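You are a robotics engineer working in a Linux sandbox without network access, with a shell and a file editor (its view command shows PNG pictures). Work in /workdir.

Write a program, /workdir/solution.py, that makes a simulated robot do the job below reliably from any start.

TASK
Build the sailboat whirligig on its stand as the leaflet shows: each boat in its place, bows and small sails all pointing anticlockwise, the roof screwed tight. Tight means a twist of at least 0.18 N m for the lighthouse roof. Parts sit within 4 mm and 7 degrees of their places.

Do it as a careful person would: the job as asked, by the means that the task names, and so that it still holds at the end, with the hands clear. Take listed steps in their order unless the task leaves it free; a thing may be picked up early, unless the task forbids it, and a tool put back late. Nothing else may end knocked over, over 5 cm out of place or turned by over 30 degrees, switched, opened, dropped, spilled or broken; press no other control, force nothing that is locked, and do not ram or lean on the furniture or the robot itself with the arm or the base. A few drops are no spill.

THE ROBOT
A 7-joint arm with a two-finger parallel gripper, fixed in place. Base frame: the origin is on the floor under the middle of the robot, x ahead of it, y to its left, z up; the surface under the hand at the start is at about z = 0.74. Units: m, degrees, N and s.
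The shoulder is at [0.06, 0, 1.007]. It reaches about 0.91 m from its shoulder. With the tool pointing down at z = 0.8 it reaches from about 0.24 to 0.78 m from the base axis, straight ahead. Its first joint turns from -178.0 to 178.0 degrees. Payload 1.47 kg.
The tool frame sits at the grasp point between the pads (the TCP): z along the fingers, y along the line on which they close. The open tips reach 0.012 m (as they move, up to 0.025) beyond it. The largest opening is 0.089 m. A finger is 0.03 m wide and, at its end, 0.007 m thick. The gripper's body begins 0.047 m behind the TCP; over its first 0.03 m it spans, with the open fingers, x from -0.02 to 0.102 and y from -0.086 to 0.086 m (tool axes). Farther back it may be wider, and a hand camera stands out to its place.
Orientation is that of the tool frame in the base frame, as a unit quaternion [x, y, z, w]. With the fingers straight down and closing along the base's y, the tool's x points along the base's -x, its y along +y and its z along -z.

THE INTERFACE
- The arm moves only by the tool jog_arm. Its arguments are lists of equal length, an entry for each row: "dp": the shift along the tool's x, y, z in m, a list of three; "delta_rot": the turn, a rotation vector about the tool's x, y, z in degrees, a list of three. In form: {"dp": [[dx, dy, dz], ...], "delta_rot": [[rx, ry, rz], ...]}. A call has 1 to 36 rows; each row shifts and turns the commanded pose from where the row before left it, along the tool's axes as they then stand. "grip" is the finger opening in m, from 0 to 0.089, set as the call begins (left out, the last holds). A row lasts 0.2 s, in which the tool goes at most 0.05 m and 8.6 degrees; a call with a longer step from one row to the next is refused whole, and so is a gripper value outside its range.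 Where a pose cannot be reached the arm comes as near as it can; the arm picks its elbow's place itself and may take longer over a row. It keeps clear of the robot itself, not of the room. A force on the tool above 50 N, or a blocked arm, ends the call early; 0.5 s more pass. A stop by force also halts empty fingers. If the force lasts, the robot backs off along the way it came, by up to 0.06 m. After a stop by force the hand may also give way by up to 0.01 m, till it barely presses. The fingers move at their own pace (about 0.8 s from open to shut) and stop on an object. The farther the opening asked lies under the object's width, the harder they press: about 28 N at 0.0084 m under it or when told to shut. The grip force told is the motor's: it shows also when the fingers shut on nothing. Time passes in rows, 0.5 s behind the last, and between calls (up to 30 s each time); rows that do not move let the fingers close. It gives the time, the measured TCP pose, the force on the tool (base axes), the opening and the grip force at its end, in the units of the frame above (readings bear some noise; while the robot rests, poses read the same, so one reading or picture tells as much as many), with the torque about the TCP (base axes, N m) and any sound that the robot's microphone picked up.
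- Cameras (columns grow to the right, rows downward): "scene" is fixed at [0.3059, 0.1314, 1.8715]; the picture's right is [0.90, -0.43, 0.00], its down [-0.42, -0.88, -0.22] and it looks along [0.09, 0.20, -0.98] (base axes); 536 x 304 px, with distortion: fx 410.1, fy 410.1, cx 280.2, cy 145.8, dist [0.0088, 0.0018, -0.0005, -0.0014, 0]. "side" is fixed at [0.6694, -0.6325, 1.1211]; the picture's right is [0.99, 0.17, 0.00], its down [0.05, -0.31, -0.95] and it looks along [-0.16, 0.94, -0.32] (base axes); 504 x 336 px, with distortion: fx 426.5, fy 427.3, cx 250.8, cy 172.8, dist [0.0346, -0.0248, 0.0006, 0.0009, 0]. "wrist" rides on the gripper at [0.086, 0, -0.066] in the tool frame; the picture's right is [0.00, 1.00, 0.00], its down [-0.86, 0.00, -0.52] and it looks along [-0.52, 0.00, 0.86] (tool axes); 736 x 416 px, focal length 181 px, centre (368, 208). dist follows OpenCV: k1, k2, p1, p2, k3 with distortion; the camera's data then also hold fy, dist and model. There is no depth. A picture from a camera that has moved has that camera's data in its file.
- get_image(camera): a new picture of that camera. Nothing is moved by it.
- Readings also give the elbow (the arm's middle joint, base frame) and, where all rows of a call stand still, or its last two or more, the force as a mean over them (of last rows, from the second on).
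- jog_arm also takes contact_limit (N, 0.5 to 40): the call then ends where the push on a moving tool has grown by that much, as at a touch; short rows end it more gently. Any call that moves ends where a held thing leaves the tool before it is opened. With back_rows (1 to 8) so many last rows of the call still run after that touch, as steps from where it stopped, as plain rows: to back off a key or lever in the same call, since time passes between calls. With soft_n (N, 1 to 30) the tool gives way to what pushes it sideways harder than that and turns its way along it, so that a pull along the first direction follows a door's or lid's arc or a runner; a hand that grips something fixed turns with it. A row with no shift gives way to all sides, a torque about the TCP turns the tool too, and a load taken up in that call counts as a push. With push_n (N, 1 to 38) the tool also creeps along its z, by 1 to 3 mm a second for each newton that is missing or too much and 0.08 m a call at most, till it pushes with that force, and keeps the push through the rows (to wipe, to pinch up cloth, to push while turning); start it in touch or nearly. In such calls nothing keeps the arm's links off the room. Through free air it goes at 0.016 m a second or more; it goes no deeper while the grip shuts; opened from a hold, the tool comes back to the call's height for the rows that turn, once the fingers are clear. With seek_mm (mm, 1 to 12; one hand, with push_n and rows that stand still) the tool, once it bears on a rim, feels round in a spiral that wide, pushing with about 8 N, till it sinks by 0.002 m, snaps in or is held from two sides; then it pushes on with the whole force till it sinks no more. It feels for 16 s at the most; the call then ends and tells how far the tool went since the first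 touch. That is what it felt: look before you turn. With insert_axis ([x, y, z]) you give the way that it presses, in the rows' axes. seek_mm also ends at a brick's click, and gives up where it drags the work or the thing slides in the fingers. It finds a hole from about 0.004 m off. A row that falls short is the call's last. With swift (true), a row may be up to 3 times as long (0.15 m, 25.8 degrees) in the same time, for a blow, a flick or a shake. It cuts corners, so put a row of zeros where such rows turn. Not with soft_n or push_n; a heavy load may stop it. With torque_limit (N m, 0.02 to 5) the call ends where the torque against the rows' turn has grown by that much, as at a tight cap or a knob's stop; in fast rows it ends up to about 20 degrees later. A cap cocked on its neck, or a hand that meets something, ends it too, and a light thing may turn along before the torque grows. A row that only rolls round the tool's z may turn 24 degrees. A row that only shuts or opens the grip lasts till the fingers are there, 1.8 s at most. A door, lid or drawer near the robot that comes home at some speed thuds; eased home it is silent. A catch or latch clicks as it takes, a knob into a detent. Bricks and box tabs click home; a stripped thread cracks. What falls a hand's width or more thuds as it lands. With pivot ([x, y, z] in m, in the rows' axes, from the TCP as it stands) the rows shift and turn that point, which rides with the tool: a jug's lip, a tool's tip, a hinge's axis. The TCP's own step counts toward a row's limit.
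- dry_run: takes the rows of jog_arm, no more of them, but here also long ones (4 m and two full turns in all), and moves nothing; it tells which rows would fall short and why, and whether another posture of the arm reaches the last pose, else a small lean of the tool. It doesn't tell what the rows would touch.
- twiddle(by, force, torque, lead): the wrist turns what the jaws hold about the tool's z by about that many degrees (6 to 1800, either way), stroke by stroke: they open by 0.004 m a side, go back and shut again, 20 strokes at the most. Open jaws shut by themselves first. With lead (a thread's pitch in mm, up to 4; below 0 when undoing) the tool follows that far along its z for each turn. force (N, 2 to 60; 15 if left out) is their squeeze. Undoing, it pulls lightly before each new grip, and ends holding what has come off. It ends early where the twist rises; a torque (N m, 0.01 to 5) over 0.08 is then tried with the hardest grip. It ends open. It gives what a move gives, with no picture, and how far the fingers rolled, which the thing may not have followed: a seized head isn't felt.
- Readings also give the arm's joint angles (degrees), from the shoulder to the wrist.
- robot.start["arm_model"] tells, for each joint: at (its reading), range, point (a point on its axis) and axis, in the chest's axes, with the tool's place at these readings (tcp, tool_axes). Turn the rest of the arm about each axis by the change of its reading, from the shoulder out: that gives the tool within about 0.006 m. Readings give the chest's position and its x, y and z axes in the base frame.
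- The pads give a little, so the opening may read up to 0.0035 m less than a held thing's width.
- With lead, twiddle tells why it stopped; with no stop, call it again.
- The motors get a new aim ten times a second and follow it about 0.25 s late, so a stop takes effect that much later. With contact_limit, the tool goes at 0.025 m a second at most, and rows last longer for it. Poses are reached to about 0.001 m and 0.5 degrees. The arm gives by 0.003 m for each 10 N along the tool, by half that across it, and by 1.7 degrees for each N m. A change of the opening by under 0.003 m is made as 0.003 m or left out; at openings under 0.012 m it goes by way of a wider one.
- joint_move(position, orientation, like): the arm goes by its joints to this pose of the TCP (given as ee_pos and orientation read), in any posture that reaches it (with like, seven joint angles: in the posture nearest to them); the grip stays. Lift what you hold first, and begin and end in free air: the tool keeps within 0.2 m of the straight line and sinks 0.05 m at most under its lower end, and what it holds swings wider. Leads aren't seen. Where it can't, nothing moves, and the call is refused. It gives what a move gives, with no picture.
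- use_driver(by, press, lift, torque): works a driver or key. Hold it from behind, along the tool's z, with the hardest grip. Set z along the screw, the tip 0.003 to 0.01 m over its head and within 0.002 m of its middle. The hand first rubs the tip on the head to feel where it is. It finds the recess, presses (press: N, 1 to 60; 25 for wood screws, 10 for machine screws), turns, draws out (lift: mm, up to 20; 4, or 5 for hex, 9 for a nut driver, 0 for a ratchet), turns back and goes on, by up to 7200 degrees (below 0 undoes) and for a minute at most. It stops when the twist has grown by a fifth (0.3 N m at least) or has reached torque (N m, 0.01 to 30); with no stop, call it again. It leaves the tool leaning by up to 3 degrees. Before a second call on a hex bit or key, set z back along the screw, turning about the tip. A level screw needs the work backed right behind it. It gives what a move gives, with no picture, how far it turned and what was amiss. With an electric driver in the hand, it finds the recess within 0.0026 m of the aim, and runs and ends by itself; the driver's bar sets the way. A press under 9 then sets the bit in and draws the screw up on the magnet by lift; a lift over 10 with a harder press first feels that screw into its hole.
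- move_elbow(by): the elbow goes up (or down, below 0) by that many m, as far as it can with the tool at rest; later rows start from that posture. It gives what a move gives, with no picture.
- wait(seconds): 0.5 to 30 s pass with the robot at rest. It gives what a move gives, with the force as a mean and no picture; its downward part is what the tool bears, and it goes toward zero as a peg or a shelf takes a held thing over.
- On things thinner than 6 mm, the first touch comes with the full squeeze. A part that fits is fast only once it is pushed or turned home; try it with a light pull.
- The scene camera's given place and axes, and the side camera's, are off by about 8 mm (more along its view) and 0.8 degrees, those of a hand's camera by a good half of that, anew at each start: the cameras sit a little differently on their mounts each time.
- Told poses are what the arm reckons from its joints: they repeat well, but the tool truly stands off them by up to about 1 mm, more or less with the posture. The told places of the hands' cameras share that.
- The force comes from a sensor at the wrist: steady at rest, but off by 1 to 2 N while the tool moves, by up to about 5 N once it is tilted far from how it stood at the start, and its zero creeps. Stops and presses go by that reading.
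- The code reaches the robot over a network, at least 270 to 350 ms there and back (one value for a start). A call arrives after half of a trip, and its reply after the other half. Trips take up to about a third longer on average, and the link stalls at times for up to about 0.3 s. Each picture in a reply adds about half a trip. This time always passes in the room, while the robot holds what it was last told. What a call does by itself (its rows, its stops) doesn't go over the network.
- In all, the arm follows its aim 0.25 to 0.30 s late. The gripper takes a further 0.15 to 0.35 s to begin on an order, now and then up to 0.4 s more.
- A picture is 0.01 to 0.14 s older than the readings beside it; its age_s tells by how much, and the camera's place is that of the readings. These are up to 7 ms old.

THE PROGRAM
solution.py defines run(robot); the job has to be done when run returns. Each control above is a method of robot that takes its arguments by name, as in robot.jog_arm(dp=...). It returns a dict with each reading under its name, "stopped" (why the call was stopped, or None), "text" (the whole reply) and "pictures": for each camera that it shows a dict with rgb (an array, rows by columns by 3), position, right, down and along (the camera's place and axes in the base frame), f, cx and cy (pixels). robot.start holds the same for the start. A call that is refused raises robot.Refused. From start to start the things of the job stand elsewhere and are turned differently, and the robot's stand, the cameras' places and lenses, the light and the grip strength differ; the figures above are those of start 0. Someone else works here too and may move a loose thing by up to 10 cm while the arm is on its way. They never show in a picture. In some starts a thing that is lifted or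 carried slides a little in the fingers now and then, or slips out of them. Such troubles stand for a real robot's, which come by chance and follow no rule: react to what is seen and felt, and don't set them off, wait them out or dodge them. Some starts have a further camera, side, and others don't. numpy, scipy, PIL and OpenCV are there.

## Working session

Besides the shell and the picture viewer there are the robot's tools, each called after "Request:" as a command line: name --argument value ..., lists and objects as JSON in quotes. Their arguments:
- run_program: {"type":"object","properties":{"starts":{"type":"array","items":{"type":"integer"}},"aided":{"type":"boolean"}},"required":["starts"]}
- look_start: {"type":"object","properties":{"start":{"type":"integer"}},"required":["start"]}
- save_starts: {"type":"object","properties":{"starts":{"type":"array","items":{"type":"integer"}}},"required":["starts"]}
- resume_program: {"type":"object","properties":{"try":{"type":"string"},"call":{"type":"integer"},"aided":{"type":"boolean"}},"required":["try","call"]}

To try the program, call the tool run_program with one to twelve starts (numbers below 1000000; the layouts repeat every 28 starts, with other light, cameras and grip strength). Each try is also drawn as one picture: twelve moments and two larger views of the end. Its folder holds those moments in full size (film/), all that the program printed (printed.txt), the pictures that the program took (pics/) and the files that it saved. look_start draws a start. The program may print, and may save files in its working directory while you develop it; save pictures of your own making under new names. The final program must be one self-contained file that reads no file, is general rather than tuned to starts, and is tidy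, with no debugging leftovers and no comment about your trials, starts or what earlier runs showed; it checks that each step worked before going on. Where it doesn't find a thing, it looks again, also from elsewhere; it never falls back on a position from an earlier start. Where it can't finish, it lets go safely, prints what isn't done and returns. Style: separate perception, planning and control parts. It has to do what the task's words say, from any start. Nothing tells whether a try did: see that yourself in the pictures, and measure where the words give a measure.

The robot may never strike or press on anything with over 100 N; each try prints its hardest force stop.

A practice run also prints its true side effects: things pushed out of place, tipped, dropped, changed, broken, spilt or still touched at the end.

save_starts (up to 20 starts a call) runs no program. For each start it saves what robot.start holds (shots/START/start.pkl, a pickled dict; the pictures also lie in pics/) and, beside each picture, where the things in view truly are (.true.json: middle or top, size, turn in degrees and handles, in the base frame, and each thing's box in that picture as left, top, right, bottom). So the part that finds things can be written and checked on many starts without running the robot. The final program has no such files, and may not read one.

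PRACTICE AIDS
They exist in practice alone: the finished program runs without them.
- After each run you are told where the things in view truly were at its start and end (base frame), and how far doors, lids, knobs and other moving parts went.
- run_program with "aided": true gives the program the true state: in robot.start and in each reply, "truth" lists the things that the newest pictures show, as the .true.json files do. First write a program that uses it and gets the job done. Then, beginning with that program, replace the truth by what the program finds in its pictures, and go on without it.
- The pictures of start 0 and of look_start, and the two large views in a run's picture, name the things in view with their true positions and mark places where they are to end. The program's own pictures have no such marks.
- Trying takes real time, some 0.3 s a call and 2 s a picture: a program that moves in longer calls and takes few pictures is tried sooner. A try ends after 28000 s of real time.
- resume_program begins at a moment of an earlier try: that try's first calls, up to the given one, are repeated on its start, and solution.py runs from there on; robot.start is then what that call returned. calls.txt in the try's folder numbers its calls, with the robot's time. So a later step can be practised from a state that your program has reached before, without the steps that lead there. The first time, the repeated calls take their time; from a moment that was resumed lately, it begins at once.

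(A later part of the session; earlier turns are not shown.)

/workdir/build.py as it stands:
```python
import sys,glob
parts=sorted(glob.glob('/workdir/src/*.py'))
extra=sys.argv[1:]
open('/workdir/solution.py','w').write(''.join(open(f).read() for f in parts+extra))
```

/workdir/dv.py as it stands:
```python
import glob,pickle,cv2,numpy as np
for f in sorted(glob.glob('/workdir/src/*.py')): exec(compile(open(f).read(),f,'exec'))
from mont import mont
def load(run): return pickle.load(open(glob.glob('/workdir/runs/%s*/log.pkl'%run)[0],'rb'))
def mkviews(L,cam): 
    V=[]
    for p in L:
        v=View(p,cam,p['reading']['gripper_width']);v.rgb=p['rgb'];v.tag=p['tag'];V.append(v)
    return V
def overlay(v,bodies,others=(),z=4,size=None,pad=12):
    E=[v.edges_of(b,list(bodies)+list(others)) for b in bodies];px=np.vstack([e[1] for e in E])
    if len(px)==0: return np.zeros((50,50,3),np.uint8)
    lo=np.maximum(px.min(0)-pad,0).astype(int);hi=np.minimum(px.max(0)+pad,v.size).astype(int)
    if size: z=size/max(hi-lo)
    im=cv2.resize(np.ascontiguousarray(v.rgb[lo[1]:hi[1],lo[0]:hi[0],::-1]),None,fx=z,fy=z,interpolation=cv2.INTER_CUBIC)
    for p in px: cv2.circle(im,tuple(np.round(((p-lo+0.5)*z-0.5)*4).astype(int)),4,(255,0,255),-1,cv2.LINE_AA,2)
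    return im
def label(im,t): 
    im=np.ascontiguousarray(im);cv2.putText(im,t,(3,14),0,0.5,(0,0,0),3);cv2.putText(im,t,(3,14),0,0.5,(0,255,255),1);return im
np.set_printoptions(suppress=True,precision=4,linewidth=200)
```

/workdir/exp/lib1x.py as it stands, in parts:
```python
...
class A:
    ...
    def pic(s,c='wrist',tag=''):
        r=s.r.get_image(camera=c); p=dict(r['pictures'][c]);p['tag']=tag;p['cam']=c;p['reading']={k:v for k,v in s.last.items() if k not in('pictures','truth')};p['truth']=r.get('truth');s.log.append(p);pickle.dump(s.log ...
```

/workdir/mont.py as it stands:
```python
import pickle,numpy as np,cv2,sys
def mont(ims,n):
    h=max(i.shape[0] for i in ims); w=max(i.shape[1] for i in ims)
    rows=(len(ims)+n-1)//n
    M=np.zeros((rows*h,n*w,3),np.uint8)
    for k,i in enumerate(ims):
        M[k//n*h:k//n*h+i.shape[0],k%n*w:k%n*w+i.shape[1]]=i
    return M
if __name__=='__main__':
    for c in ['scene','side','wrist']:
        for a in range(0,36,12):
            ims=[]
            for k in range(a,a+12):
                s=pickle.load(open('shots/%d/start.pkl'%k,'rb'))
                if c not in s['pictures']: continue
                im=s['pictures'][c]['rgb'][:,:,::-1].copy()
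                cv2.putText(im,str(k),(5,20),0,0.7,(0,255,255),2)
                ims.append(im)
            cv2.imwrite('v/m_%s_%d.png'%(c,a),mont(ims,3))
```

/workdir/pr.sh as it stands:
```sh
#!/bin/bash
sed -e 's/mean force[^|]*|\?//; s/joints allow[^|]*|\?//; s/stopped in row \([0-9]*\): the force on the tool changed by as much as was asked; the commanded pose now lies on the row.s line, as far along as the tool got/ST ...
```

```bash
cd /workdir && ./pr.sh 007 | sed -e 's/|stops so far.*//; s/stops so far.*//' | sed -n '8,200p' | cut -c1-260
```

```text
travel [ 0.6864 -0.0735  0.8237] err [-0.3 -0.2  0.5] [0.12 0.11 0.04] None t 30.2 F [0.1, 0.3, 0.3] [-0.04, 0.03, 0.0] w 0.0749 0.0 [-10, 40, 4, 84, -3, 56, 2] 
brass refit [0.5717 0.2468 0.    ] 0.748568856680662
go [ 0.6869 -0.0732  0.7637] err [ 0.3 -0.1  0.5] [-0.24 -0.1  -0.08] None t 33.9 F [0.1, 0.2, 0.2] [-0.03, 0.02, 0.0] w 0.0749 0.1 [-9, 45, 4, 85, -4, 49, 2] 
go [ 0.6869 -0.0732  0.7637] err [0.2 0.  0.4] [-0.35 -0.09 -0.08] None t 35.9 F [0.0, 0.2, 0.4] [-0.09, 0.04, 0.0] w 0.0562 28.3 [-9, 45, 4, 86, -4, 49, 2] 
go [ 0.6869 -0.0732  0.8037] err [ 0.5 -0.2  0.8] [-0.24 -0.1  -0.08] None t 37.5 F [0.2, 0.2, -1.6] [-0.02, 0.04, -0.01] w 0.0562 28.2 [-10, 42, 4, 85, -3, 54, 2] 
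held [-1.7117 -0.036  25.3412] d [-1.4925  0.0675  1.2418] [-0.0142  1.3325 -0.008 ] 0.75
travel [ 0.495  -0.0641  0.9764] err [-0.5  0.3  0.2] [-0.16 -0.04 -0.1 ] None t 41.3 F [0.5, 0.4, -1.9] [-0.04, 0.08, -0.01] w 0.0558 28.0 [-11, -7, 3, 124, 0, 62, 0] 
held [-1.9674  0.1166 26.6128] d [-0.2557  0.1526  1.2716] [-0.0946  0.1433  0.0003] 0.75
stand [ 0.5335 -0.0698  0.74  ] [0.0671 0.0404 0.    ] 0.8098906035181934
go [ 0.5348 -0.0698  0.9587] err [ 0.3  0.6 -0.1] [ 0.09 -0.14 -0.1 ] None t 43.4 F [0.1, 0.3, -1.4] [-0.04, 0.01, -0.01] w 0.0558 27.7 [-11, 1, 3, 117, 0, 60, 0] 
go [ 0.5348 -0.0698  0.9587] err [0.3 0.6 0.1] [ 0.09 -0.14 -0.1 ] None t 44.7 F [-0.1, 0.3, -1.4] [-0.04, -0.01, -0.01] w 0.0558 28.1 [-11, 1, 3, 117, 0, 60, 0] 
go [ 0.5348 -0.0698  0.884 ] err [-0.5  0.1 59.4] [ 0.1  -0.02 -0.1 ] STOP3 t 46.6 F [-0.4, 0.6, -1.4] [-0.03, 0.06, 0.0] w 0.0558 27.8 [-11, 2, 3, 119, 0, 57, 0] STOP3
go [ 0.5343 -0.0697  0.9434] err [ -1.3  -0.3 -62.1] [-0.16 -0.44  1.15] stopped in row 2: it sank and bears again, or is held from two sides; the commanded pose is now the measured one t 60.0 F [3.0, 1.2, -1.4] [0.01, -0.04, -0.02] w 0.0558 27.7 [-11, 6, 3, 1
go [ 0.533  -0.07    0.8813] err [-0.6 -0.4 -0.2] [0. 0. 0.] None t 62.5 F [0.2, 0.2, 0.4] [-0.01, 0.04, -0.01] w 0.0698 0.0 [-11, 6, 2, 125, 0, 47, -1] 
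go [ 0.533 -0.07   1.02 ] err [-1.1 -0.4  0.7] [0. 0. 0.] None t 64.1 F [0.0, -0.2, -0.1] [0.05, 0.0, -0.01] w 0.0698 0.1 [-11, -2, 2, 111, 0, 69, -1] 
travel [0.3554 0.1419 0.8269] err [-1.  -0.8  1. ] [-0.1   0.24  0.02] None t 72.0 F [-0.1, 0.0, 0.2] [0.02, -0.01, 0.0] w 0.0452 0.0 [23, -13, 3, 156, 1, 37, -147] 
tealarm refit [-0.422   1.1085  0.    ] 0.8405376676363445
go [0.3549 0.1431 0.7669] err [1.  0.2 0.4] [ 0.11 -0.12  0.03] None t 75.8 F [0.2, 0.2, 0.3] [-0.03, 0.04, -0.01] w 0.0452 0.1 [23, -1, 3, 158, 0, 22, -146] 
go [0.3549 0.1431 0.7669] err [0.9 0.1 0.2] [ 0.11 -0.12  0.03] None t 77.9 F [0.2, 0.0, 0.2] [-0.02, 0.02, -0.01] w 0.0281 27.7 [23, -1, 3, 158, 0, 22, -146] 
go [0.3549 0.1431 0.8069] err [0.9 0.5 0.2] [ 0.11 -0.01  0.03] None t 79.5 F [0.3, 0.0, -0.6] [0.01, 0.11, 0.0] w 0.0281 27.5 [23, -9, 3, 157, 1, 32, -147] 
held [-76.1504  -0.1339  27.4882] d [0.9644 0.2131 0.2457] [-0.1125 -0.1228 -0.1408] 0.82
travel [ 0.5521 -0.0109  0.9797] err [-0.2 -0.7 -0. ] [ 0.2  -0.13  0.16] None t 83.8 F [0.1, 0.0, -0.2] [0.04, 0.05, 0.0] w 0.0281 28.3 [7, 4, -9, 111, 1, 65, -129] 
held [-75.6706  -0.2767  27.5924] d [ 0.4798 -0.1429  0.1041] [-0.0031  0.0947 -0.0877] 0.79
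stand [ 0.5337 -0.0697  0.74  ] [0.1462 0.1031 0.    ] 0.6097851187066631
go [ 0.4887 -0.0088  0.9595] err [ 0.   1.1 -0.1] [-0.03  0.34  0.05] None t 86.2 F [0.1, 0.0, -0.4] [0.04, 0.06, 0.0] w 0.0281 28.1 [7, -7, -8, 126, -1, 61, -127] 
go [ 0.4887 -0.0088  0.9595] err [ 0.1 -0.9 -0.5] [ 0.02 -0.33 -0.36] None t 87.5 F [0.1, 0.2, -0.2] [0.02, 0.05, 0.0] w 0.0281 27.9 [7, -8, -8, 127, -1, 60, -126] 
go [ 0.4887 -0.0088  0.8135] err [  1.8  -1.9 103.8] [ 0.02 -0.58 -0.51] STOP6 t 90.5 F [2.4, -2.0, -0.3] [0.12, 0.1, 0.05] w 0.0281 28.0 [7, -4, -8, 131, -1, 53, -127] STOP6
go [ 0.4905 -0.0107  0.9173] err [ 11.5 -12.1 -34.9] [-6.94 -4.83 -2.67] None t 99.7 F [1.2, -1.1, 5.5] [-0.2, -0.07, 0.02] w 0.0281 28.0 [6, -2, -7, 136, -11, 41, -116] the tool went since the first touch: [0.0112, -0.0121, -0.0339]
go [ 0.502  -0.0228  0.8135] err [ 2.7 -1.4 63.5] [ 0.05 -0.69 -0.37] STOP2 t 101.4 F [0.6, 0.0, -0.4] [0.03, 0.1, -0.03] w 0.0281 28.0 [6, -1, -7, 136, -11, 39, -115] STOP2
go [ 0.5047 -0.0242  0.877 ] err [  0.7   0.9 -61.9] [-7.98 -5.42 -0.86] stopped in row 2: it sank and bears again, or is held from two sides; the commanded pose is now the measured one t 111.0 F [-1.3, 0.8, 0.9] [-0.12, -0.09, -0.01] w 0.0281 27.8 [8, 6, -8, 
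go [ 0.5054 -0.0233  0.8151] err [0.2 0.3 0.1] [-0.05 -0.1   0.01] None t 113.5 F [-0.4, 0.3, 0.4] [-0.01, -0.02, 0.01] w 0.0402 0.0 [8, 6, -8, 141, -35, 25, -91] 
go [ 0.5054 -0.0233  1.02  ] err [ 0.8  0.4 -0.9] [0.1  0.22 0.14] None t 115.6 F [-0.4, -0.2, -0.5] [0.01, -0.04, 0.01] w 0.0402 0.0 [10, -14, -6, 126, -20, 59, -109] 
travel [0.483  0.233  0.8269] err [ 0.6  0.1 -0.1] [0.32 0.36 0.07] None t 120.8 F [-0.1, 0.1, 0.0] [-0.01, 0.0, 0.0] w 0.0452 0.1 [25, 14, 4, 124, -1, 42, -158] 
whitearm refit [-0.2461  1.2999  0.    ] 0.837427360360143
go [0.4828 0.2343 0.7669] err [ 0.4 -0.4  0.4] [-0.12  0.11 -0.  ] None t 124.6 F [0.0, 0.0, 0.1] [0.01, 0.01, 0.0] w 0.0452 0.1 [25, 22, 4, 126, -2, 33, -156] 
go [0.4828 0.2343 0.7669] err [ 0.2 -0.4  0.1] [-0.12  0.11 -0.  ] None t 126.4 F [-0.3, -0.2, 0.8] [-0.02, 0.07, 0.02] w 0.0281 28.0 [25, 22, 4, 126, -2, 33, -156] 
go [0.4828 0.2343 0.8069] err [-0.4  0.1  0.6] [-0.13  0.22 -0.  ] None t 128.1 F [0.1, -0.1, -0.6] [0.0, 0.07, 0.0] w 0.0281 28.3 [25, 16, 4, 125, -2, 39, -156] 
held [-78.186    0.2776  26.705 ] d [-0.2974 -0.2253 -0.1293] [ 0.0122 -0.249   0.1086] 0.8
travel [ 0.5939 -0.087   0.9788] err [-1.4  0.1  1.6] [ 0.08 -0.25 -0.14] None t 134.6 F [0.1, 0.0, -0.7] [0.03, -0.01, 0.01] w 0.0281 28.1 [10, 13, -21, 99, 6, 68, -50] 
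held [-77.3191   0.3554  26.7346] d [0.8669 0.0778 0.0296] [-0.0418 -0.1456 -0.0115] 0.86
stand [ 0.5346 -0.0698  0.74  ] [ 0.8833 -0.1212  0.    ] 0.7115898366168967
go [ 0.5963 -0.0236  0.9594] err [ 0.   0.3 -0.5] [ 0.03 -0.1   0.01] None t 137.0 F [0.0, -0.1, -0.7] [0.05, -0.05, -0.01] w 0.0281 27.6 [14, 13, -18, 102, 5, 64, -43] 
go [ 0.5963 -0.0236  0.9594] err [-0.1  0.1  0.2] [-0.3   0.15  0.  ] None t 138.2 F [0.2, 0.1, -0.9] [0.02, -0.03, -0.01] w 0.0281 27.4 [14, 14, -18, 102, 5, 65, -42] 
go [ 0.5963 -0.0236  0.8134] err [ -0.2  -1.1 115.1] [-0.62  0.41 -0.36] STOP5 t 140.8 F [-1.9, -2.1, 0.4] [0.03, 0.1, 0.01] w 0.0281 27.7 [14, 15, -18, 105, 5, 61, -42] STOP5
go [ 0.5961 -0.0247  0.9285] err [ -1.   -0.4 -81.1] [ 2.95 -3.86 -0.72] None t 149.6 F [0.4, -0.6, -0.8] [0.04, -0.01, 0.03] w 0.0281 28.2 [11, 19, -16, 115, 12, 43, -47] the tool went since the first touch: [-0.0007, -0.0003, -0.0792]
go [ 0.5951 -0.0251  0.8134] err [-0.2  0.  -0.1] [ 0.    0.   -0.11] None t 152.2 F [0.2, -0.1, -0.6] [0.06, -0.02, 0.0] w 0.0281 28.0 [10, 23, -14, 116, 13, 39, -48] 
go [ 0.5951 -0.0251  0.8134] err [-0.1 -0.1 -0. ] [ 0.    0.   -0.11] None t 154.8 F [0.2, 0.0, 0.2] [0.01, 0.03, 0.0] w 0.0402 0.1 [10, 23, -14, 116, 13, 39, -48] 
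go [ 0.5951 -0.0251  1.02  ] err [-0.5 -0.1 -0.1] [ 0.11  0.04 -0.1 ] None t 156.8 F [0.1, 0.2, -0.2] [0.0, 0.02, 0.0] w 0.0402 0.1 [11, 8, -16, 99, 6, 69, -42] 
travel [ 0.5935 -0.3638  0.8433] err [-1.2  0.2 -0.3] [-0.04  0.25 -0.26] None t 162.1 F [0.3, 0.1, 0.0] [0.0, 0.05, 0.01] w 0.0698 0.1 [-14, 45, -30, 77, 23, 64, -12] 
white refit [-0.7613 -0.2469  0.    ] 0.7578224536244399
go [ 0.5927 -0.364   0.7833] err [-0.   0.4 -1.4] [ 0.33 -0.1   0.21] None t 165.9 F [-0.1, -0.3, -0.3] [0.05, 0.0, 0.0] w 0.0698 0.1 [-15, 50, -27, 79, 25, 57, -14] 
go [ 0.5927 -0.364   0.7833] err [ 0.4  0.2 -0.7] [ 0.29 -0.21  0.32] None t 168.0 F [0.1, -0.3, 0.1] [0.02, 0.03, 0.0] w 0.048 28.0 [-15, 50, -27, 79, 25, 57, -14] 
go [ 0.5927 -0.364   0.8233] err [ 0.2 -0.2 -0.7] [ 0.29 -0.21  0.32] None t 169.6 F [0.1, -0.1, -0.7] [0.02, 0.03, 0.0] w 0.048 27.8 [-15, 47, -28, 78, 23, 61, -13] 
held [-1.1002  0.1744 43.8511] d [-0.8953 -0.4805  1.2544] [-0.8588 -0.7924 -0.0095] 0.89
travel [ 0.497  -0.0644  0.9966] err [-0.3  0.7  5.1] [ 0.56 -0.25  0.24] None t 174.1 F [-0.1, -0.6, 6.7] [0.32, 0.02, 0.0] w 0.048 27.6 [14, -6, -22, 117, -1, 69, 1] 
held [-1.3423  0.0906 44.2207] d [-0.242  -0.0837  0.3696] [-0.1743 -0.1929 -0.0021] 0.87
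stand [ 0.5335 -0.0698  0.74  ] [-1.0465  0.0309  0.    ] 0.5943461399879247
go [ 0.5359 -0.0703  0.9762] err [ 5.7 -4.2 23. ] [ 1.94 -1.76 -0.36] None t 176.3 F [3.1, -5.1, 37.8] [1.47, 0.38, -0.06] w 0.048 28.2 [13, 3, -23, 109, 4, 69, -3] 
go [ 0.5359 -0.0703  0.9762] err [ 7.8 -3.  23.6] [ 1.82 -1.87 -0.01] stopped in row 2: the force on the tool passed its limit at 66 N (the readings are from after the stop); the commanded pose is now the measured one t 177.5 F [0.1, -0.6, 1.4] [0.13, 0.0, 0.0
go [ 0.5437 -0.0733  0.884 ] err [  1.1  -1.3 115.3] [ 0.45 -0.14 -0.23] STOP2 t 178.9 F [0.3, -0.6, 1.7] [0.14, 0.04, 0.0] w 0.048 28.0 [12, 3, -23, 108, 4, 69, -4] 
go [ 0.5448 -0.0746  0.9993] err [-0.9  2.3 -0.9] [-0.1   0.17 -1.72] None t 196.3 F [0.8, -1.6, 7.8] [0.39, 0.07, -0.02] w 0.048 27.6 [12, 3, -22, 109, 4, 69, -1] the tool went since the first touch: [-0.0003, 0.0022, -0.0008]
go [ 0.5439 -0.0723  0.884 ] err [  1.2  -0.1 114.2] [ 0.53 -0.53  0.79] STOP2 t 197.8 F [0.1, -0.9, 1.7] [0.18, 0.01, 0.0] w 0.048 28.7 [11, 3, -22, 109, 5, 68, -3] 
go [ 0.5451 -0.0724  0.9982] err [ 2.6 -0.8 -1.9] [ 0.38  0.08 -3.91] None t 215.3 F [1.1, -1.3, 8.0] [0.34, 0.08, -0.03] w 0.048 27.7 [10, 3, -21, 109, 5, 68, 1] the tool went since the first touch: [0.0017, -0.0004, -0.0016]
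go [ 0.5477 -0.0732  0.884 ] err [  0.9  -1.2 112. ] [ 0.3  -0.39  0.22] STOP2 t 216.7 F [0.4, -0.4, 1.6] [0.09, 0.04, -0.01] w 0.048 28.1 [10, 3, -21, 109, 6, 67, 0] 
go [ 0.5486 -0.0744  0.996 ] err [ 3.   0.1 -3. ] [ 0.41  0.02 -5.33] None t 234.2 F [1.3, -1.7, 7.1] [0.36, 0.04, -0.04] w 0.048 27.7 [10, 4, -21, 109, 6, 67, 5] the tool went since the first touch: [0.0024, 0.0002, -0.0026]
go [ 0.5516 -0.0743  0.884 ] err [  2.   -0.8 108.4] [ 0.59 -0.59  0.8 ] STOP2 t 235.6 F [0.2, -0.7, 1.5] [0.14, -0.01, -0.01] w 0.048 27.3 [9, 4, -21, 109, 7, 66, 4] 
go [ 0.5536 -0.0751  0.9924] err [ 1.7 -0.8 -3.6] [ 0.65  0.15 -3.13] None t 253.1 F [1.7, -2.1, 7.2] [0.37, 0.02, -0.05] w 0.048 28.1 [8, 4, -20, 109, 8, 66, 6] the tool went since the first touch: [0.001, -0.0006, -0.0031]
go [ 0.5553 -0.0759  0.9888] err [-0.2  0.1  0.2] [0. 0. 0.] None t 255.5 F [-0.2, -0.5, -0.3] [0.09, -0.04, 0.01] w 0.0601 0.2 [8, 4, -20, 109, 8, 66, 6] heard: thud
go [ 0.5553 -0.0759  1.02  ] err [-1.3  1.1 -6.1] [-0.66  0.17 -1.04] None t 256.6 F [0.2, -0.3, -0.4] [0.06, 0.03, 0.01] w 0.0597 0.0 [9, 3, -20, 106, 6, 69, 8] 
travel [ 0.4311 -0.4715  1.    ] err [-0.2  0.5  1.1] [0.1  0.21 0.1 ] None t 260.4 F [-0.2, -0.3, -0.2] [0.06, -0.03, 0.01] w 0.0601 0.0 [-27, 29, -35, 77, 16, 79, -10] 
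go [ 0.496  -0.554   0.8522] err [-0.1  0.   1.3] [0.1  0.21 0.1 ] None t 262.6 F [-0.1, -0.3, 0.1] [0.06, 0.0, 0.01] w 0.0601 0.1 [-41, 62, -27, 45, 24, 78, -8] 
black refit [ 0.6139 -0.3967  0.    ] 0.7427531824471089
go [ 0.4966 -0.5544  0.7822] err [-0.7  0.8 -1. ] [0.1  0.21 0.1 ] None t 266.8 F [-0.1, -0.5, -0.2] [0.09, -0.01, 0.02] w 0.0601 0.1 [-40, 66, -26, 50, 25, 69, -9] 
go [ 0.4966 -0.5544  0.7822] err [-0.7  0.9 -1. ] [-0.41 -0.06  0.1 ] None t 268.9 F [0.0, -0.4, -0.2] [0.07, -0.01, 0.01] w 0.0398 28.0 [-40, 65, -26, 52, 25, 68, -10] 
go [ 0.4966 -0.5544  0.8222] err [-0.5  0.5 -1.1] [-0.1   0.05  0.1 ] None t 270.5 F [-0.1, -0.2, -0.5] [0.05, -0.02, 0.02] w 0.0398 27.7 [-40, 62, -26, 48, 24, 73, -9] 
held [-0.8163  0.1299 42.0766] d [-1.7064  0.2849  0.8705] [ 1.4355  0.5301 -0.0078] 0.72
go [ 0.4312 -0.4714  1.    ] err [-0.4  1.4 -0.2] [-0.16  0.2   0.08] None t 273.2 F [0.2, -0.2, -0.3] [0.04, 0.02, 0.01] w 0.0398 28.1 [-26, 29, -36, 78, 17, 78, -10] 
travel [ 0.4935 -0.0635  0.9928] err [-0.1  0.8 -1.9] [-0.13  0.15 -0.1 ] None t 277.2 F [-0.1, -0.4, -0.2] [0.07, -0.01, 0.01] w 0.0398 28.0 [8, -9, -15, 122, -3, 64, 3] 
held [-1.0055  0.1792 42.2436] d [-0.1892  0.0493  0.1671] [-0.6626 -0.3699  0.0049] 0.69
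stand [ 0.5336 -0.0698  0.74  ] [ 0.0226 -0.0033  0.    ] 0.5908432325061684
go [ 0.5338 -0.0694  0.9743] err [ 0.4 -0.1  0. ] [-0.14 -0.15  0.02] None t 279.5 F [-0.3, -0.2, -0.6] [0.04, -0.06, 0.02] w 0.0398 27.6 [8, 1, -16, 115, 0, 63, 0] 
go [ 0.5338 -0.0694  0.9743] err [ 0.1 -0.2 -0.2] [-0.02 -0.16  0.02] None t 280.7 F [-0.3, -0.3, -0.6] [0.06, -0.05, 0.02] w 0.0398 28.0 [8, 1, -16, 115, 0, 63, 0] 
go [ 0.5338 -0.0694  0.8913] err [ 0.4  0.3 77.7] [ 0.32 -0.19  0.02] STOP2 t 282.3 F [-0.1, -0.3, -0.6] [0.06, -0.02, 0.01] w 0.0398 27.7 [8, 1, -16, 116, 0, 62, 0] 
go [ 0.5342 -0.0691  0.969 ] err [ -1.2  -0.3 -81.1] [ 0.04  0.57 -0.11] None t 295.1 F [-4.9, 0.0, 0.2] [0.06, 0.06, 0.01] w 0.0398 27.4 [7, 7, -16, 123, 2, 50, -2] 
go [ 0.533  -0.0694  0.8879] err [ 0.  -0.1 -0.2] [0. 0. 0.] None t 297.6 F [-0.2, -0.2, -0.1] [0.03, -0.04, 0.01] w 0.0601 0.1 [7, 7, -16, 123, 2, 50, -2] 
go [ 0.533  -0.0694  1.02  ] err [0.8 0.5 0.7] [-0.47 -0.19 -0.  ] None t 299.2 F [0.0, -0.5, -0.6] [0.09, -0.01, 0.01] w 0.0601 0.1 [7, -1, -15, 109, -1, 71, 1] 
travel [ 0.4168 -0.3004  0.8241] err [ 2.8 -1.3  1.5] [-0.16 -0.43  0.11] None t 303.5 F [-0.2, -0.4, -0.3] [0.08, -0.04, 0.01] w 0.0749 0.0 [-12, 13, -29, 128, 10, 40, -7] 
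gallery refit [-0.7315 -0.4199  0.    ] 0.7006730975457126
go [ 0.4161 -0.3008  0.7641] err [ 0.4  1.2 -1. ] [-0.03  0.25  0.11] None t 307.3 F [-0.4, 0.1, -0.4] [0.0, -0.07, 0.0] w 0.0753 0.1 [-15, 22, -25, 129, 17, 32, -12] 
go [ 0.4161 -0.3008  0.7641] err [ 0.   0.3 -1. ] [-0.07  0.15 -0.04] None t 309.3 F [-0.1, -0.2, -0.4] [0.05, -0.01, 0.01] w 0.053 28.1 [-15, 22, -25, 129, 17, 32, -12] 
go [ 0.4161 -0.3008  0.8041] err [ 0.3  1.1 -0.4] [-0.07  0.15 -0.04] None t 310.9 F [-0.3, -0.4, -0.3] [0.07, -0.04, 0.01] w 0.053 28.1 [-13, 16, -28, 129, 12, 38, -8] 
held [-1.0703  0.1394 24.097 ] d [-1.2514 -0.058   0.9966] [-0.6927  0.4505 -0.0023] 0.69
travel [ 0.4948 -0.0638  0.9756] err [ 0.6  1.2 -1. ] [ 0.09 -0.3   0.13] None t 315.1 F [-0.2, -0.4, -0.2] [0.08, -0.02, 0.02] w 0.053 27.3 [5, -7, -13, 123, -2, 62, 1] 
held [-1.0322  0.1602 24.0619] d [ 0.0382  0.0209 -0.0351] [ 0.0176 -0.0021 -0.    ] 0.73
stand [ 0.5335 -0.07    0.74  ] [-0.0393 -0.2643  0.    ] 0.576879037791206
go [ 0.5343 -0.0699  0.9561] err [-0.4 -0.7 -0.6] [-0.1   0.16  0.13] None t 317.3 F [-0.4, -0.2, -0.4] [0.03, -0.06, 0.02] w 0.053 27.7 [5, 2, -13, 117, 0, 61, 0] 
go [ 0.5343 -0.0699  0.9561] err [0.6 0.2 0.6] [-0.09  0.16 -0.44] None t 318.5 F [-0.4, -0.3, -0.5] [0.05, -0.06, 0.01] w 0.053 27.5 [5, 2, -13, 116, 0, 61, 0] 
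go [ 0.5343 -0.0699  0.9081] err [ 0.3  0.1 42.3] [-0.09  0.16 -0.44] STOP2 t 320.0 F [-0.7, -0.4, -0.3] [0.09, -0.01, 0.01] w 0.053 27.7 [5, 2, -13, 117, 0, 60, 0] 
go [ 0.5346 -0.0698  0.9504] err [ -0.9   0.8 -69.5] [ 0.23 -0.02 -0.11] stopped in row 2: it sank and bears again, or is held from two sides; the commanded pose is now the measured one t 326.6 F [-0.9, 0.0, 0.6] [0.08, -0.06, -0.01] w 0.053 27.9 [4, 8, -13, 1
go [ 0.5337 -0.069   0.8809] err [0. 0. 0.] [-0.01 -0.11  0.  ] None t 328.8 F [-0.3, -0.3, -0.2] [0.04, -0.04, 0.01] w 0.0698 0.0 [4, 8, -13, 123, 2, 49, -1] 
go [ 0.5337 -0.069   1.02  ] err [-0.2 -0.2  0. ] [-0.01 -0.11  0.  ] None t 330.5 F [-0.5, -0.3, -0.6] [0.05, -0.05, 0.01] w 0.0698 0.0 [4, 0, -12, 109, 0, 71, 1] 
travel [ 0.6548 -0.2549  0.8298] err [ 0.9  0.3 -0.2] [-0.16 -0.2   0.46] None t 334.5 F [0.2, -0.3, -0.2] [0.05, 0.02, 0.01] w 0.0499 0.0 [-12, 44, -16, 78, 12, 60, -7] 
lantern refit [-0.3474 -0.7441  0.    ] 0.7832692007478278
go [ 0.6545 -0.2556  0.7698] err [ 0.4 -0.1  0.9] [ 0.25  0.07 -0.12] None t 338.3 F [0.1, -0.2, -0.8] [0.02, 0.02, 0.01] w 0.0499 0.1 [-13, 49, -14, 79, 14, 54, -8] 
go [ 0.6545 -0.2556  0.7698] err [0.6 0.4 0.6] [ 0.25  0.07 -0.12] None t 340.3 F [0.1, -0.5, -0.3] [0.07, 0.02, 0.01] w 0.0296 27.5 [-13, 49, -14, 79, 14, 54, -7] 
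go [ 0.6545 -0.2556  0.8098] err [ 0.2 -0.1  0.3] [ 0.25  0.07 -0.12] None t 341.9 F [-0.1, -0.3, -0.3] [0.04, -0.02, 0.01] w 0.0296 27.9 [-13, 46, -15, 78, 13, 58, -7] 
held [-1.8972  0.2335 31.3855] d [-1.5616 -0.493   0.9868] [-1.8075 -0.3998 -0.0082] 0.84
travel [ 0.4969 -0.0645  0.9847] err [1.5 0.7 1.5] [ 0.33  0.05 -0.22] None t 346.1 F [-0.2, -0.2, -0.3] [0.04, -0.02, 0.01] w 0.0296 27.7 [2, -4, -10, 118, 0, 68, 1] 
held [-2.6148  0.1243 32.0884] d [-0.7176 -0.1092  0.7029] [-0.4287 -0.0715 -0.0027] 0.89
stand [ 0.5336 -0.0698  0.74  ] [0.0407 0.2455 0.    ] 0.5373611244190534
go [ 0.5375 -0.0704  0.9639] err [ 0.3 -0.1 -0.4] [-0.19  0.   -0.21] None t 348.3 F [-0.4, -0.3, -0.5] [0.04, -0.06, 0.0] w 0.0296 28.2 [2, 5, -11, 112, 1, 66, -1] 
go [ 0.5375 -0.0704  0.9639] err [ 0.1 -0.  -0.4] [-0.19  0.   -0.21] None t 349.5 F [-0.2, -0.4, -0.5] [0.06, -0.03, 0.0] w 0.0296 27.6 [2, 5, -11, 112, 1, 66, -1] 
go [ 0.5375 -0.0704  0.9249] err [ 0.5 -0.3 32.6] [-0.06  0.11 -0.21] STOP2 t 351.1 F [-0.1, -0.4, 0.1] [0.06, 0.01, 0.01] w 0.0296 27.8 [2, 5, -10, 112, 1, 65, -1] 
go [ 0.538  -0.0707  0.9575] err [ -3.7   0.6 -76.5] [-0.95 -2.    0.24] stopped in row 2: it sank and bears again, or is held from two sides; the commanded pose is now the measured one t 361.6 F [-0.5, -0.3, 0.7] [0.11, -0.09, 0.0] w 0.0296 28.4 [2, 8, -10, 1
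go [ 0.5343 -0.0701  0.881 ] err [ 0.  -0.1  0. ] [0. 0. 0.] None t 363.6 F [-0.2, -0.5, -0.4] [0.1, -0.01, 0.02] w 0.0495 0.1 [2, 8, -10, 122, 1, 50, -1] 
go [ 0.5343 -0.0701  1.02  ] err [-0.2  0.2  0. ] [-0.01 -0.11  0.  ] None t 365.4 F [-0.1, -0.4, -0.3] [0.06, -0.02, 0.0] w 0.0495 0.0 [2, 0, -10, 108, 0, 72, 0] 
travel [ 0.5177 -0.3879  1.    ] err [-0.   0.  -0.3] [ 0.18 -0.19  0.04] None t 369.6 F [-0.3, -0.5, -0.6] [0.09, -0.05, 0.0] w 0.0495 0.0 [-23, 27, -24, 78, 11, 78, -6] 
go [ 0.6777 -0.5236  0.8302] err [-0.6 -0.3 -0.3] [ 0.12 -0.2  -0.25] None t 372.2 F [-0.5, -0.8, -0.3] [0.07, -0.1, 0.08] w 0.0597 0.0 [-32, 58, -12, 70, 26, 14, -16] 
roof refit [ 1.6674 -5.5609  0.    ] 0.7621150363268481
go [ 0.699  -0.5458  0.7696] err [0.5 0.1 1.3] [-0.23  0.36  0.18] None t 376.3 F [-0.9, -0.5, -0.4] [0.03, -0.13, 0.08] w 0.0597 0.1 [-34, 75, -12, 49, 23, 18, -13] 
go [ 0.699  -0.5458  0.7696] err [0.4 0.1 0.9] [-0.23  0.36  0.18] None t 378.3 F [-0.8, -0.5, -0.4] [0.0, -0.14, 0.08] w 0.0402 27.9 [-34, 75, -12, 49, 23, 18, -13] 
go [ 0.6843 -0.5333  0.8326] err [ 0.6  0.5 -0.1] [-0.23  0.36  0.18] None t 379.9 F [-0.8, -0.5, -0.7] [0.03, -0.14, 0.07] w 0.0402 28.4 [-32, 61, -12, 64, 24, 16, -15] 
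held [-14.2582   0.1778  27.9065] d [-0.1981  0.0705 -0.0922] [ 0.4786  0.4539 -0.0023] 0.7
go [ 0.5473 -0.4159  0.8305] err [-0.2 -0.7  0.7] [-0.33  0.28  0.12] None t 382.8 F [-0.7, -0.6, -1.0] [0.02, -0.13, 0.08] w 0.0402 27.6 [-40, 30, 5, 120, 29, -11, -28] 
go [ 0.5473 -0.4159  0.7675] err [-0.1  0.1  3.5] [-0.33  0.28  0.12] STOP7 t 386.4 F [-0.7, -1.0, -0.2] [0.07, -0.15, 0.1] w 0.0402 27.6 [-46, 40, 11, 118, 25, -19, -27] 
go [ 0.5472 -0.4158  0.771 ] err [0. 0. 0.] [0. 0. 0.] None t 388.4 F [-0.9, -0.7, -0.7] [0.04, -0.16, 0.1] w 0.0601 0.1 [-46, 40, 11, 118, 25, -19, -27] 
go [ 0.5472 -0.4158  1.02  ] err [-0.8 -0.4 -0.2] [-0.03  0.12 -0.15] None t 390.7 F [-0.7, -0.6, -0.4] [0.05, -0.12, 0.08] w 0.0601 0.0 [-14, 10, -27, 115, 11, 17, -9] 
travel [ 0.5521 -0.4207  0.826 ] err [-0.8 -0.1  0.1] [-0.04 -0.11  0.18] None t 394.3 F [-0.4, -0.3, -0.5] [0.04, -0.07, 0.0] w 0.0601 0.1 [-25, 45, -22, 78, 18, 60, -10] 
roof refit [ 0.0963 -0.2162  0.    ] 0.7390928431760905
go [ 0.5522 -0.421   0.766 ] err [ 0.5  0.5 -0.6] [0.4  0.1  0.03] None t 398.0 F [-0.3, -0.3, -0.2] [0.04, -0.05, 0.01] w 0.0601 0.0 [-26, 51, -20, 78, 20, 54, -11] 
go [ 0.5522 -0.421   0.766 ] err [ 0.5  0.4 -0.2] [0.4  0.1  0.03] None t 400.0 F [-0.6, -0.3, -0.1] [0.05, -0.07, 0.01] w 0.0402 28.0 [-26, 51, -20, 78, 20, 54, -11] 
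go [ 0.5522 -0.421   0.806 ] err [ 0.3 -0.2  0. ] [0.4  0.1  0.03] None t 401.7 F [-0.3, -0.2, -0.8] [0.03, -0.06, 0.0] w 0.0402 27.7 [-26, 47, -21, 78, 18, 59, -10] 
held [-2.5058  0.0985 27.6394] d [-2.524  -0.5963  1.8418] [1.3798 1.6123 0.0089] 0.77
travel [ 0.4956 -0.0642  0.9785] err [1.1 0.  0.9] [0.24 0.06 0.13] None t 406.6 F [-0.3, -0.2, -0.6] [0.05, -0.06, 0.0] w 0.0402 28.0 [2, -7, -10, 123, -1, 62, 0] 
held [-2.9562  0.1481 27.1908] d [-0.4505  0.0495 -0.4486] [1.3245 1.5389 0.0101] 0.8
stand [ 0.5339 -0.0699  0.74  ] [ 0.3158 -0.0587  0.    ] 0.5156406467619772
go [ 0.535  -0.07    0.9593] err [-0.  -0.9 -0.1] [-0.06 -0.07 -0.46] None t 408.8 F [-0.4, -0.3, -0.8] [0.06, -0.07, 0.0] w 0.0402 28.3 [2, 0, -10, 120, 0, 57, 0] 
go [ 0.535  -0.07    0.9593] err [ 0.3  0.9 -0. ] [-0.07  0.05  0.23] None t 410.0 F [-0.5, -0.5, -0.7] [0.09, -0.08, 0.0] w 0.0402 27.9 [2, 0, -10, 119, 0, 57, 0] 
ROOF START
go [ 0.535  -0.07    0.9393] err [ 0.2  0.6 14.5] [-0.07  0.05  0.12] STOP3 t 411.5 F [-0.2, -0.5, -0.8] [0.08, -0.04, 0.01] w 0.0402 28.3 [2, 0, -10, 120, 0, 56, 0] 
go [ 0.5352 -0.0694  0.9538] err [-2.9 -0.1 -6.2] [-0.32  0.25 -0.13] stopped in row 2: it sank and bears again, or is held from two sides; the commanded pose is now the measured one t 416.9 F [-0.4, -0.8, -0.1] [0.15, -0.1, -0.01] w 0.0402 28.3 [2, 0, -10, 12
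```

View /workdir/runs/007_start15/film.png

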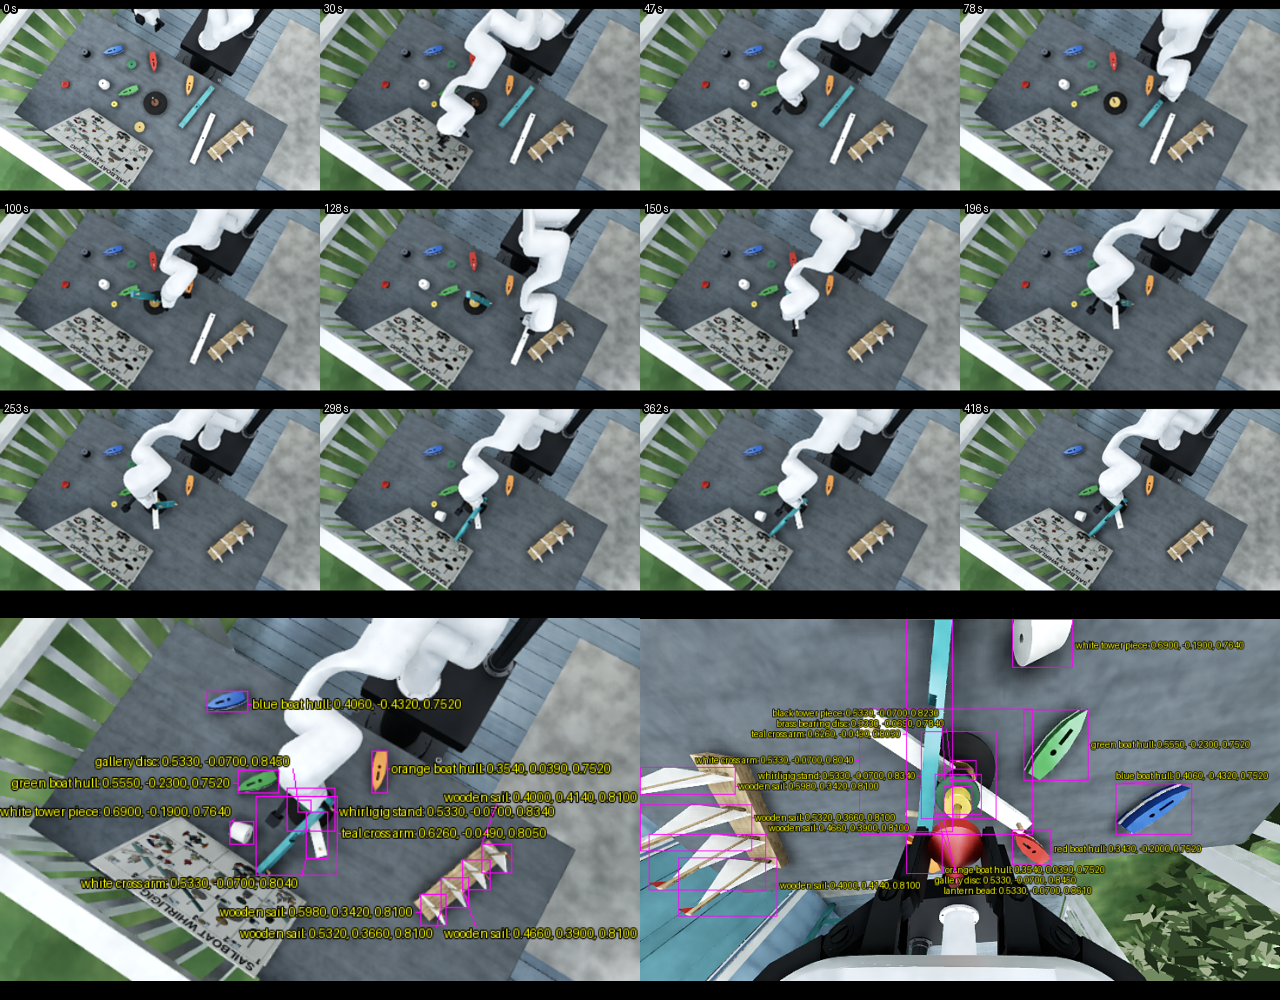

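```bash
cd /workdir && tail -3 runs/007_start15/calls.txt; cat > exp/e3.py <<'E'
def run(robot):
    a=A(robot)
    for k in range(3):
        a.last=robot.twiddle(by=720,force=25,torque=0.25,lead=1.25);print(a.last['text']);print({k:v for k,v in a.last.items() if k not in('text','pictures','truth')});a.pic('wrist');a.pic('side')
        if a.last['stopped']: break
E
python3 build.py exp/lib1x.py exp/e3.py
```

```text
149 411.8 s get_image
150 416.9 s jog_arm
151 417.3 s get_image
```

Request:
resume_program --try "007_start15" --call 151 --aided true

```text
start 15: the program ran to its end; ended at 543 s after 9 calls; force stops 1, the hardest at 66 N; side effects: none; picture: runs/008_start15/film.png
truly, at the start (base frame, m): whirligig stand middle [0.533, -0.07, 0.834], turned 22.0 degrees; brass bearing disc middle [0.686, -0.073, 0.744], turned -6.0 degrees; teal cross arm middle [0.432, 0.132, 0.756], turned -8.0 degrees; white cross arm middle [0.56, 0.243, 0.756], turned 7.0 degrees; red boat hull middle [0.343, -0.2, 0.752], turned 39.0 degrees; wooden sail middle [0.4, 0.414, 0.81], turned -110.0 degrees; blue boat hull middle [0.406, -0.432, 0.752], turned -41.0 degrees; wooden sail middle [0.466, 0.39, 0.81], turned -110.0 degrees; orange boat hull middle [0.354, 0.039, 0.752], turned 21.0 degrees; wooden sail middle [0.532, 0.366, 0.81], turned -110.0 degrees; green boat hull middle [0.555, -0.23, 0.752], turned -37.0 degrees; wooden sail middle [0.598, 0.342, 0.81], turned -110.0 degrees; white tower piece middle [0.592, -0.364, 0.762], turned 13.0 degrees; black tower piece middle [0.496, -0.554, 0.757], turned 15.0 degrees; gallery disc middle [0.415, -0.301, 0.744], turned -99.0 degrees; lantern bead middle [0.654, -0.255, 0.751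], turned 54.0 degrees
truly, at the end (base frame, m): whirligig stand middle [0.533, -0.07, 0.834], turned 22.0 degrees; brass bearing disc middle [0.533, -0.069, 0.784], turned 0.0 degrees; teal cross arm middle [0.627, -0.053, 0.803], turned -17.0 degrees; white cross arm middle [0.533, -0.07, 0.804], turned -131.0 degrees; red boat hull middle [0.343, -0.2, 0.752], turned 39.0 degrees; wooden sail middle [0.4, 0.414, 0.81], turned -110.0 degrees; blue boat hull middle [0.406, -0.432, 0.752], turned -41.0 degrees; wooden sail middle [0.466, 0.39, 0.81], turned -110.0 degrees; orange boat hull middle [0.354, 0.039, 0.752], turned 21.0 degrees; wooden sail middle [0.532, 0.366, 0.81], turned -110.0 degrees; green boat hull middle [0.555, -0.23, 0.752], turned -37.0 degrees; wooden sail middle [0.598, 0.342, 0.81], turned -110.0 degrees; white tower piece middle [0.69, -0.19, 0.764], turned 6.0 degrees; black tower piece middle [0.533, -0.07, 0.823], turned 66.0 degrees; gallery disc middle [0.533, -0.07, 0.845], turned -72.0 degrees; lantern bead middle [0.533, -0.07, 0.861], turned 69.0 degrees
ft_torque': [0.09, -0.07, 0.01], 'gripper_width': 0.0597, 'grasp_force': 0.0, 'joint angles': [-2.3, 0.2, -6.2, 121.3, 0.4, 54.9, 0.1], 'elbow': [0.1131, -0.008, 1.2998], 'chest position': [0.0, -0.0001, 1.007], 'chest axes': [[1.0, 0.0, 0.0], [0.0, 1.0, 0.0], [0.0, 0.0, 1.0]], 'stops so far': '1, the hardest at 66 N', 'fingers rolled': 720.0, 'strokes': 6}
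time_s: 526.8
ee_pos: [0.5317, -0.0696, 0.9427]
orientation: [0.996, -0.076, 0.036, -0.006]
force: [-0.2, -0.4, -0.7]
mean force: [-0.11, -0.36, -0.75]
ft_torque: [0.07, -0.04, 0.01]
gripper_width: 0.0585
grasp_force: 0.0
joint angles: [-3.6, -0.1, -5.2, 122.3, 1.2, 53.7, -0.6]
elbow: [0.111, -0.0079, 1.3]
chest position: [0.0, -0.0001, 1.007]
chest axes: [[1.0, 0.0, 0.0], [0.0, 1.0, 0.0], [0.0, 0.0, 1.0]]
stops so far: 1, the hardest at 66 N
fingers rolled: 720.0
strokes: 6
{'stopped': None, 'time_s': 526.8, 'ee_pos': [0.5317, -0.0696, 0.9427], 'orientation': [0.996, -0.076, 0.036, -0.006], 'force': [-0.2, -0.4, -0.7], 'mean force': [-0.11, -0.36, -0.75], 'ft_torque': [0.07, -0.04, 0.01], 'gripper_width': 0.0585, 'grasp_force': 0.0, 'joint angles': [-3.6, -0.1, -5.2, 122.3, 1.2, 53.7, -0.6], 'elbow': [0.111, -0.0079, 1.3], 'chest position': [0.0, -0.0001, 1.007], 'chest axes': [[1.0, 0.0, 0.0], [0.0, 1.0, 0.0], [0.0, 0.0, 1.0]], 'stops so far': '1, the hardest at 66 N', 'fingers rolled': 720.0, 'strokes': 6}
time_s: 541.6
ee_pos: [0.532, -0.0696, 0.943]
orientation: [0.986, -0.161, 0.036, -0.004]
force: [0.1, -0.6, -0.6]
mean force: [0.08, -0.61, -0.56]
ft_torque: [0.09, 0.0, 0.0]
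gripper_width: 0.0585
grasp_force: 0.1
joint angles: [-3.5, 0.0, -5.0, 122.1, 0.4, 53.8, 9.7]
elbow: [0.1121, -0.0079, 1.3]
chest position: [0.0, -0.0001, 1.007]
chest axes: [[1.0, 0.0, 0.0], [0.0, 1.0, 0.0], [0.0, 0.0, 1.0]]
stops so far: 1, the hardest at 66 N
fingers rolled: 1.0
strokes: 2
stopped: the twist at the wrist rose to the torque asked for
{'stopped': 'the twist at the wrist rose to the torque asked for', 'time_s': 541.6, 'ee_pos': [0.532, -0.0696, 0.943], 'orientation': [0.986, -0.161, 0.036, -0.004], 'force': [0.1, -0.6, -0.6], 'mean force': [0.08, -0.61, -0.56], 'ft_torque': [0.09, 0.0, 0.0], 'gripper_width': 0.0585, 'grasp_force': 0.1, 'joint angles': [-3.5, 0.0, -5.0, 122.1, 0.4, 53.8, 9.7], 'elbow': [0.1121, -0.0079, 1.3], 'chest position': [0.0, -0.0001, 1.007], 'chest axes': [[1.0, 0.0, 0.0], [0.0, 1.0, 0.0], [0.0, 0.0, 1.0]], 'stops so far': '1, the hardest at 66 N', 'fingers rolled': 1.0, 'strokes': 2}
```

```bash
cd /workdir && head -17 runs/008_start15/printed.txt | cut -c1-200; python3 - <<'E'
from dv import *
L=load('008');L7=load('007')
ims=[np.ascontiguousarray(p['rgb'][:,:,::-1]) for p in [L7[-2],L7[-1]]+L if p['cam']=='wrist']
ims=[cv2.resize(i[130:330,270:470],None,fx=2.5,fy=2.5,interpolation=cv2.INTER_CUBIC) for i in ims]+[cv2.resize(np.ascontiguousarray(L[-1]['rgb'][:,:,::-1]),None,fx=1,fy=1)]
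cv2.imwrite('v/a.png',mont(ims,3))
E
```

```text
time_s: 471.4
ee_pos: [0.5321, -0.0695, 0.9456]
orientation: [0.997, -0.077, 0.031, 0.0]
force: [-0.4, -0.6, -0.5]
mean force: [-0.1, -0.55, -0.99]
ft_torque: [0.09, -0.07, 0.01]
gripper_width: 0.0597
grasp_force: 0.0
joint angles: [-2.3, 0.2, -6.2, 121.3, 0.4, 54.9, 0.1]
elbow: [0.1131, -0.008, 1.2998]
chest position: [0.0, -0.0001, 1.007]
chest axes: [[1.0, 0.0, 0.0], [0.0, 1.0, 0.0], [0.0, 0.0, 1.0]]
stops so far: 1, the hardest at 66 N
fingers rolled: 720.0
strokes: 6
{'stopped': None, 'time_s': 471.4, 'ee_pos': [0.5321, -0.0695, 0.9456], 'orientation': [0.997, -0.077, 0.031, 0.0], 'force': [-0.4, -0.6, -0.5], 'mean force': [-0.1, -0.55, -0.99], 'ft_torque': [0.09,
time_s: 526.8
```

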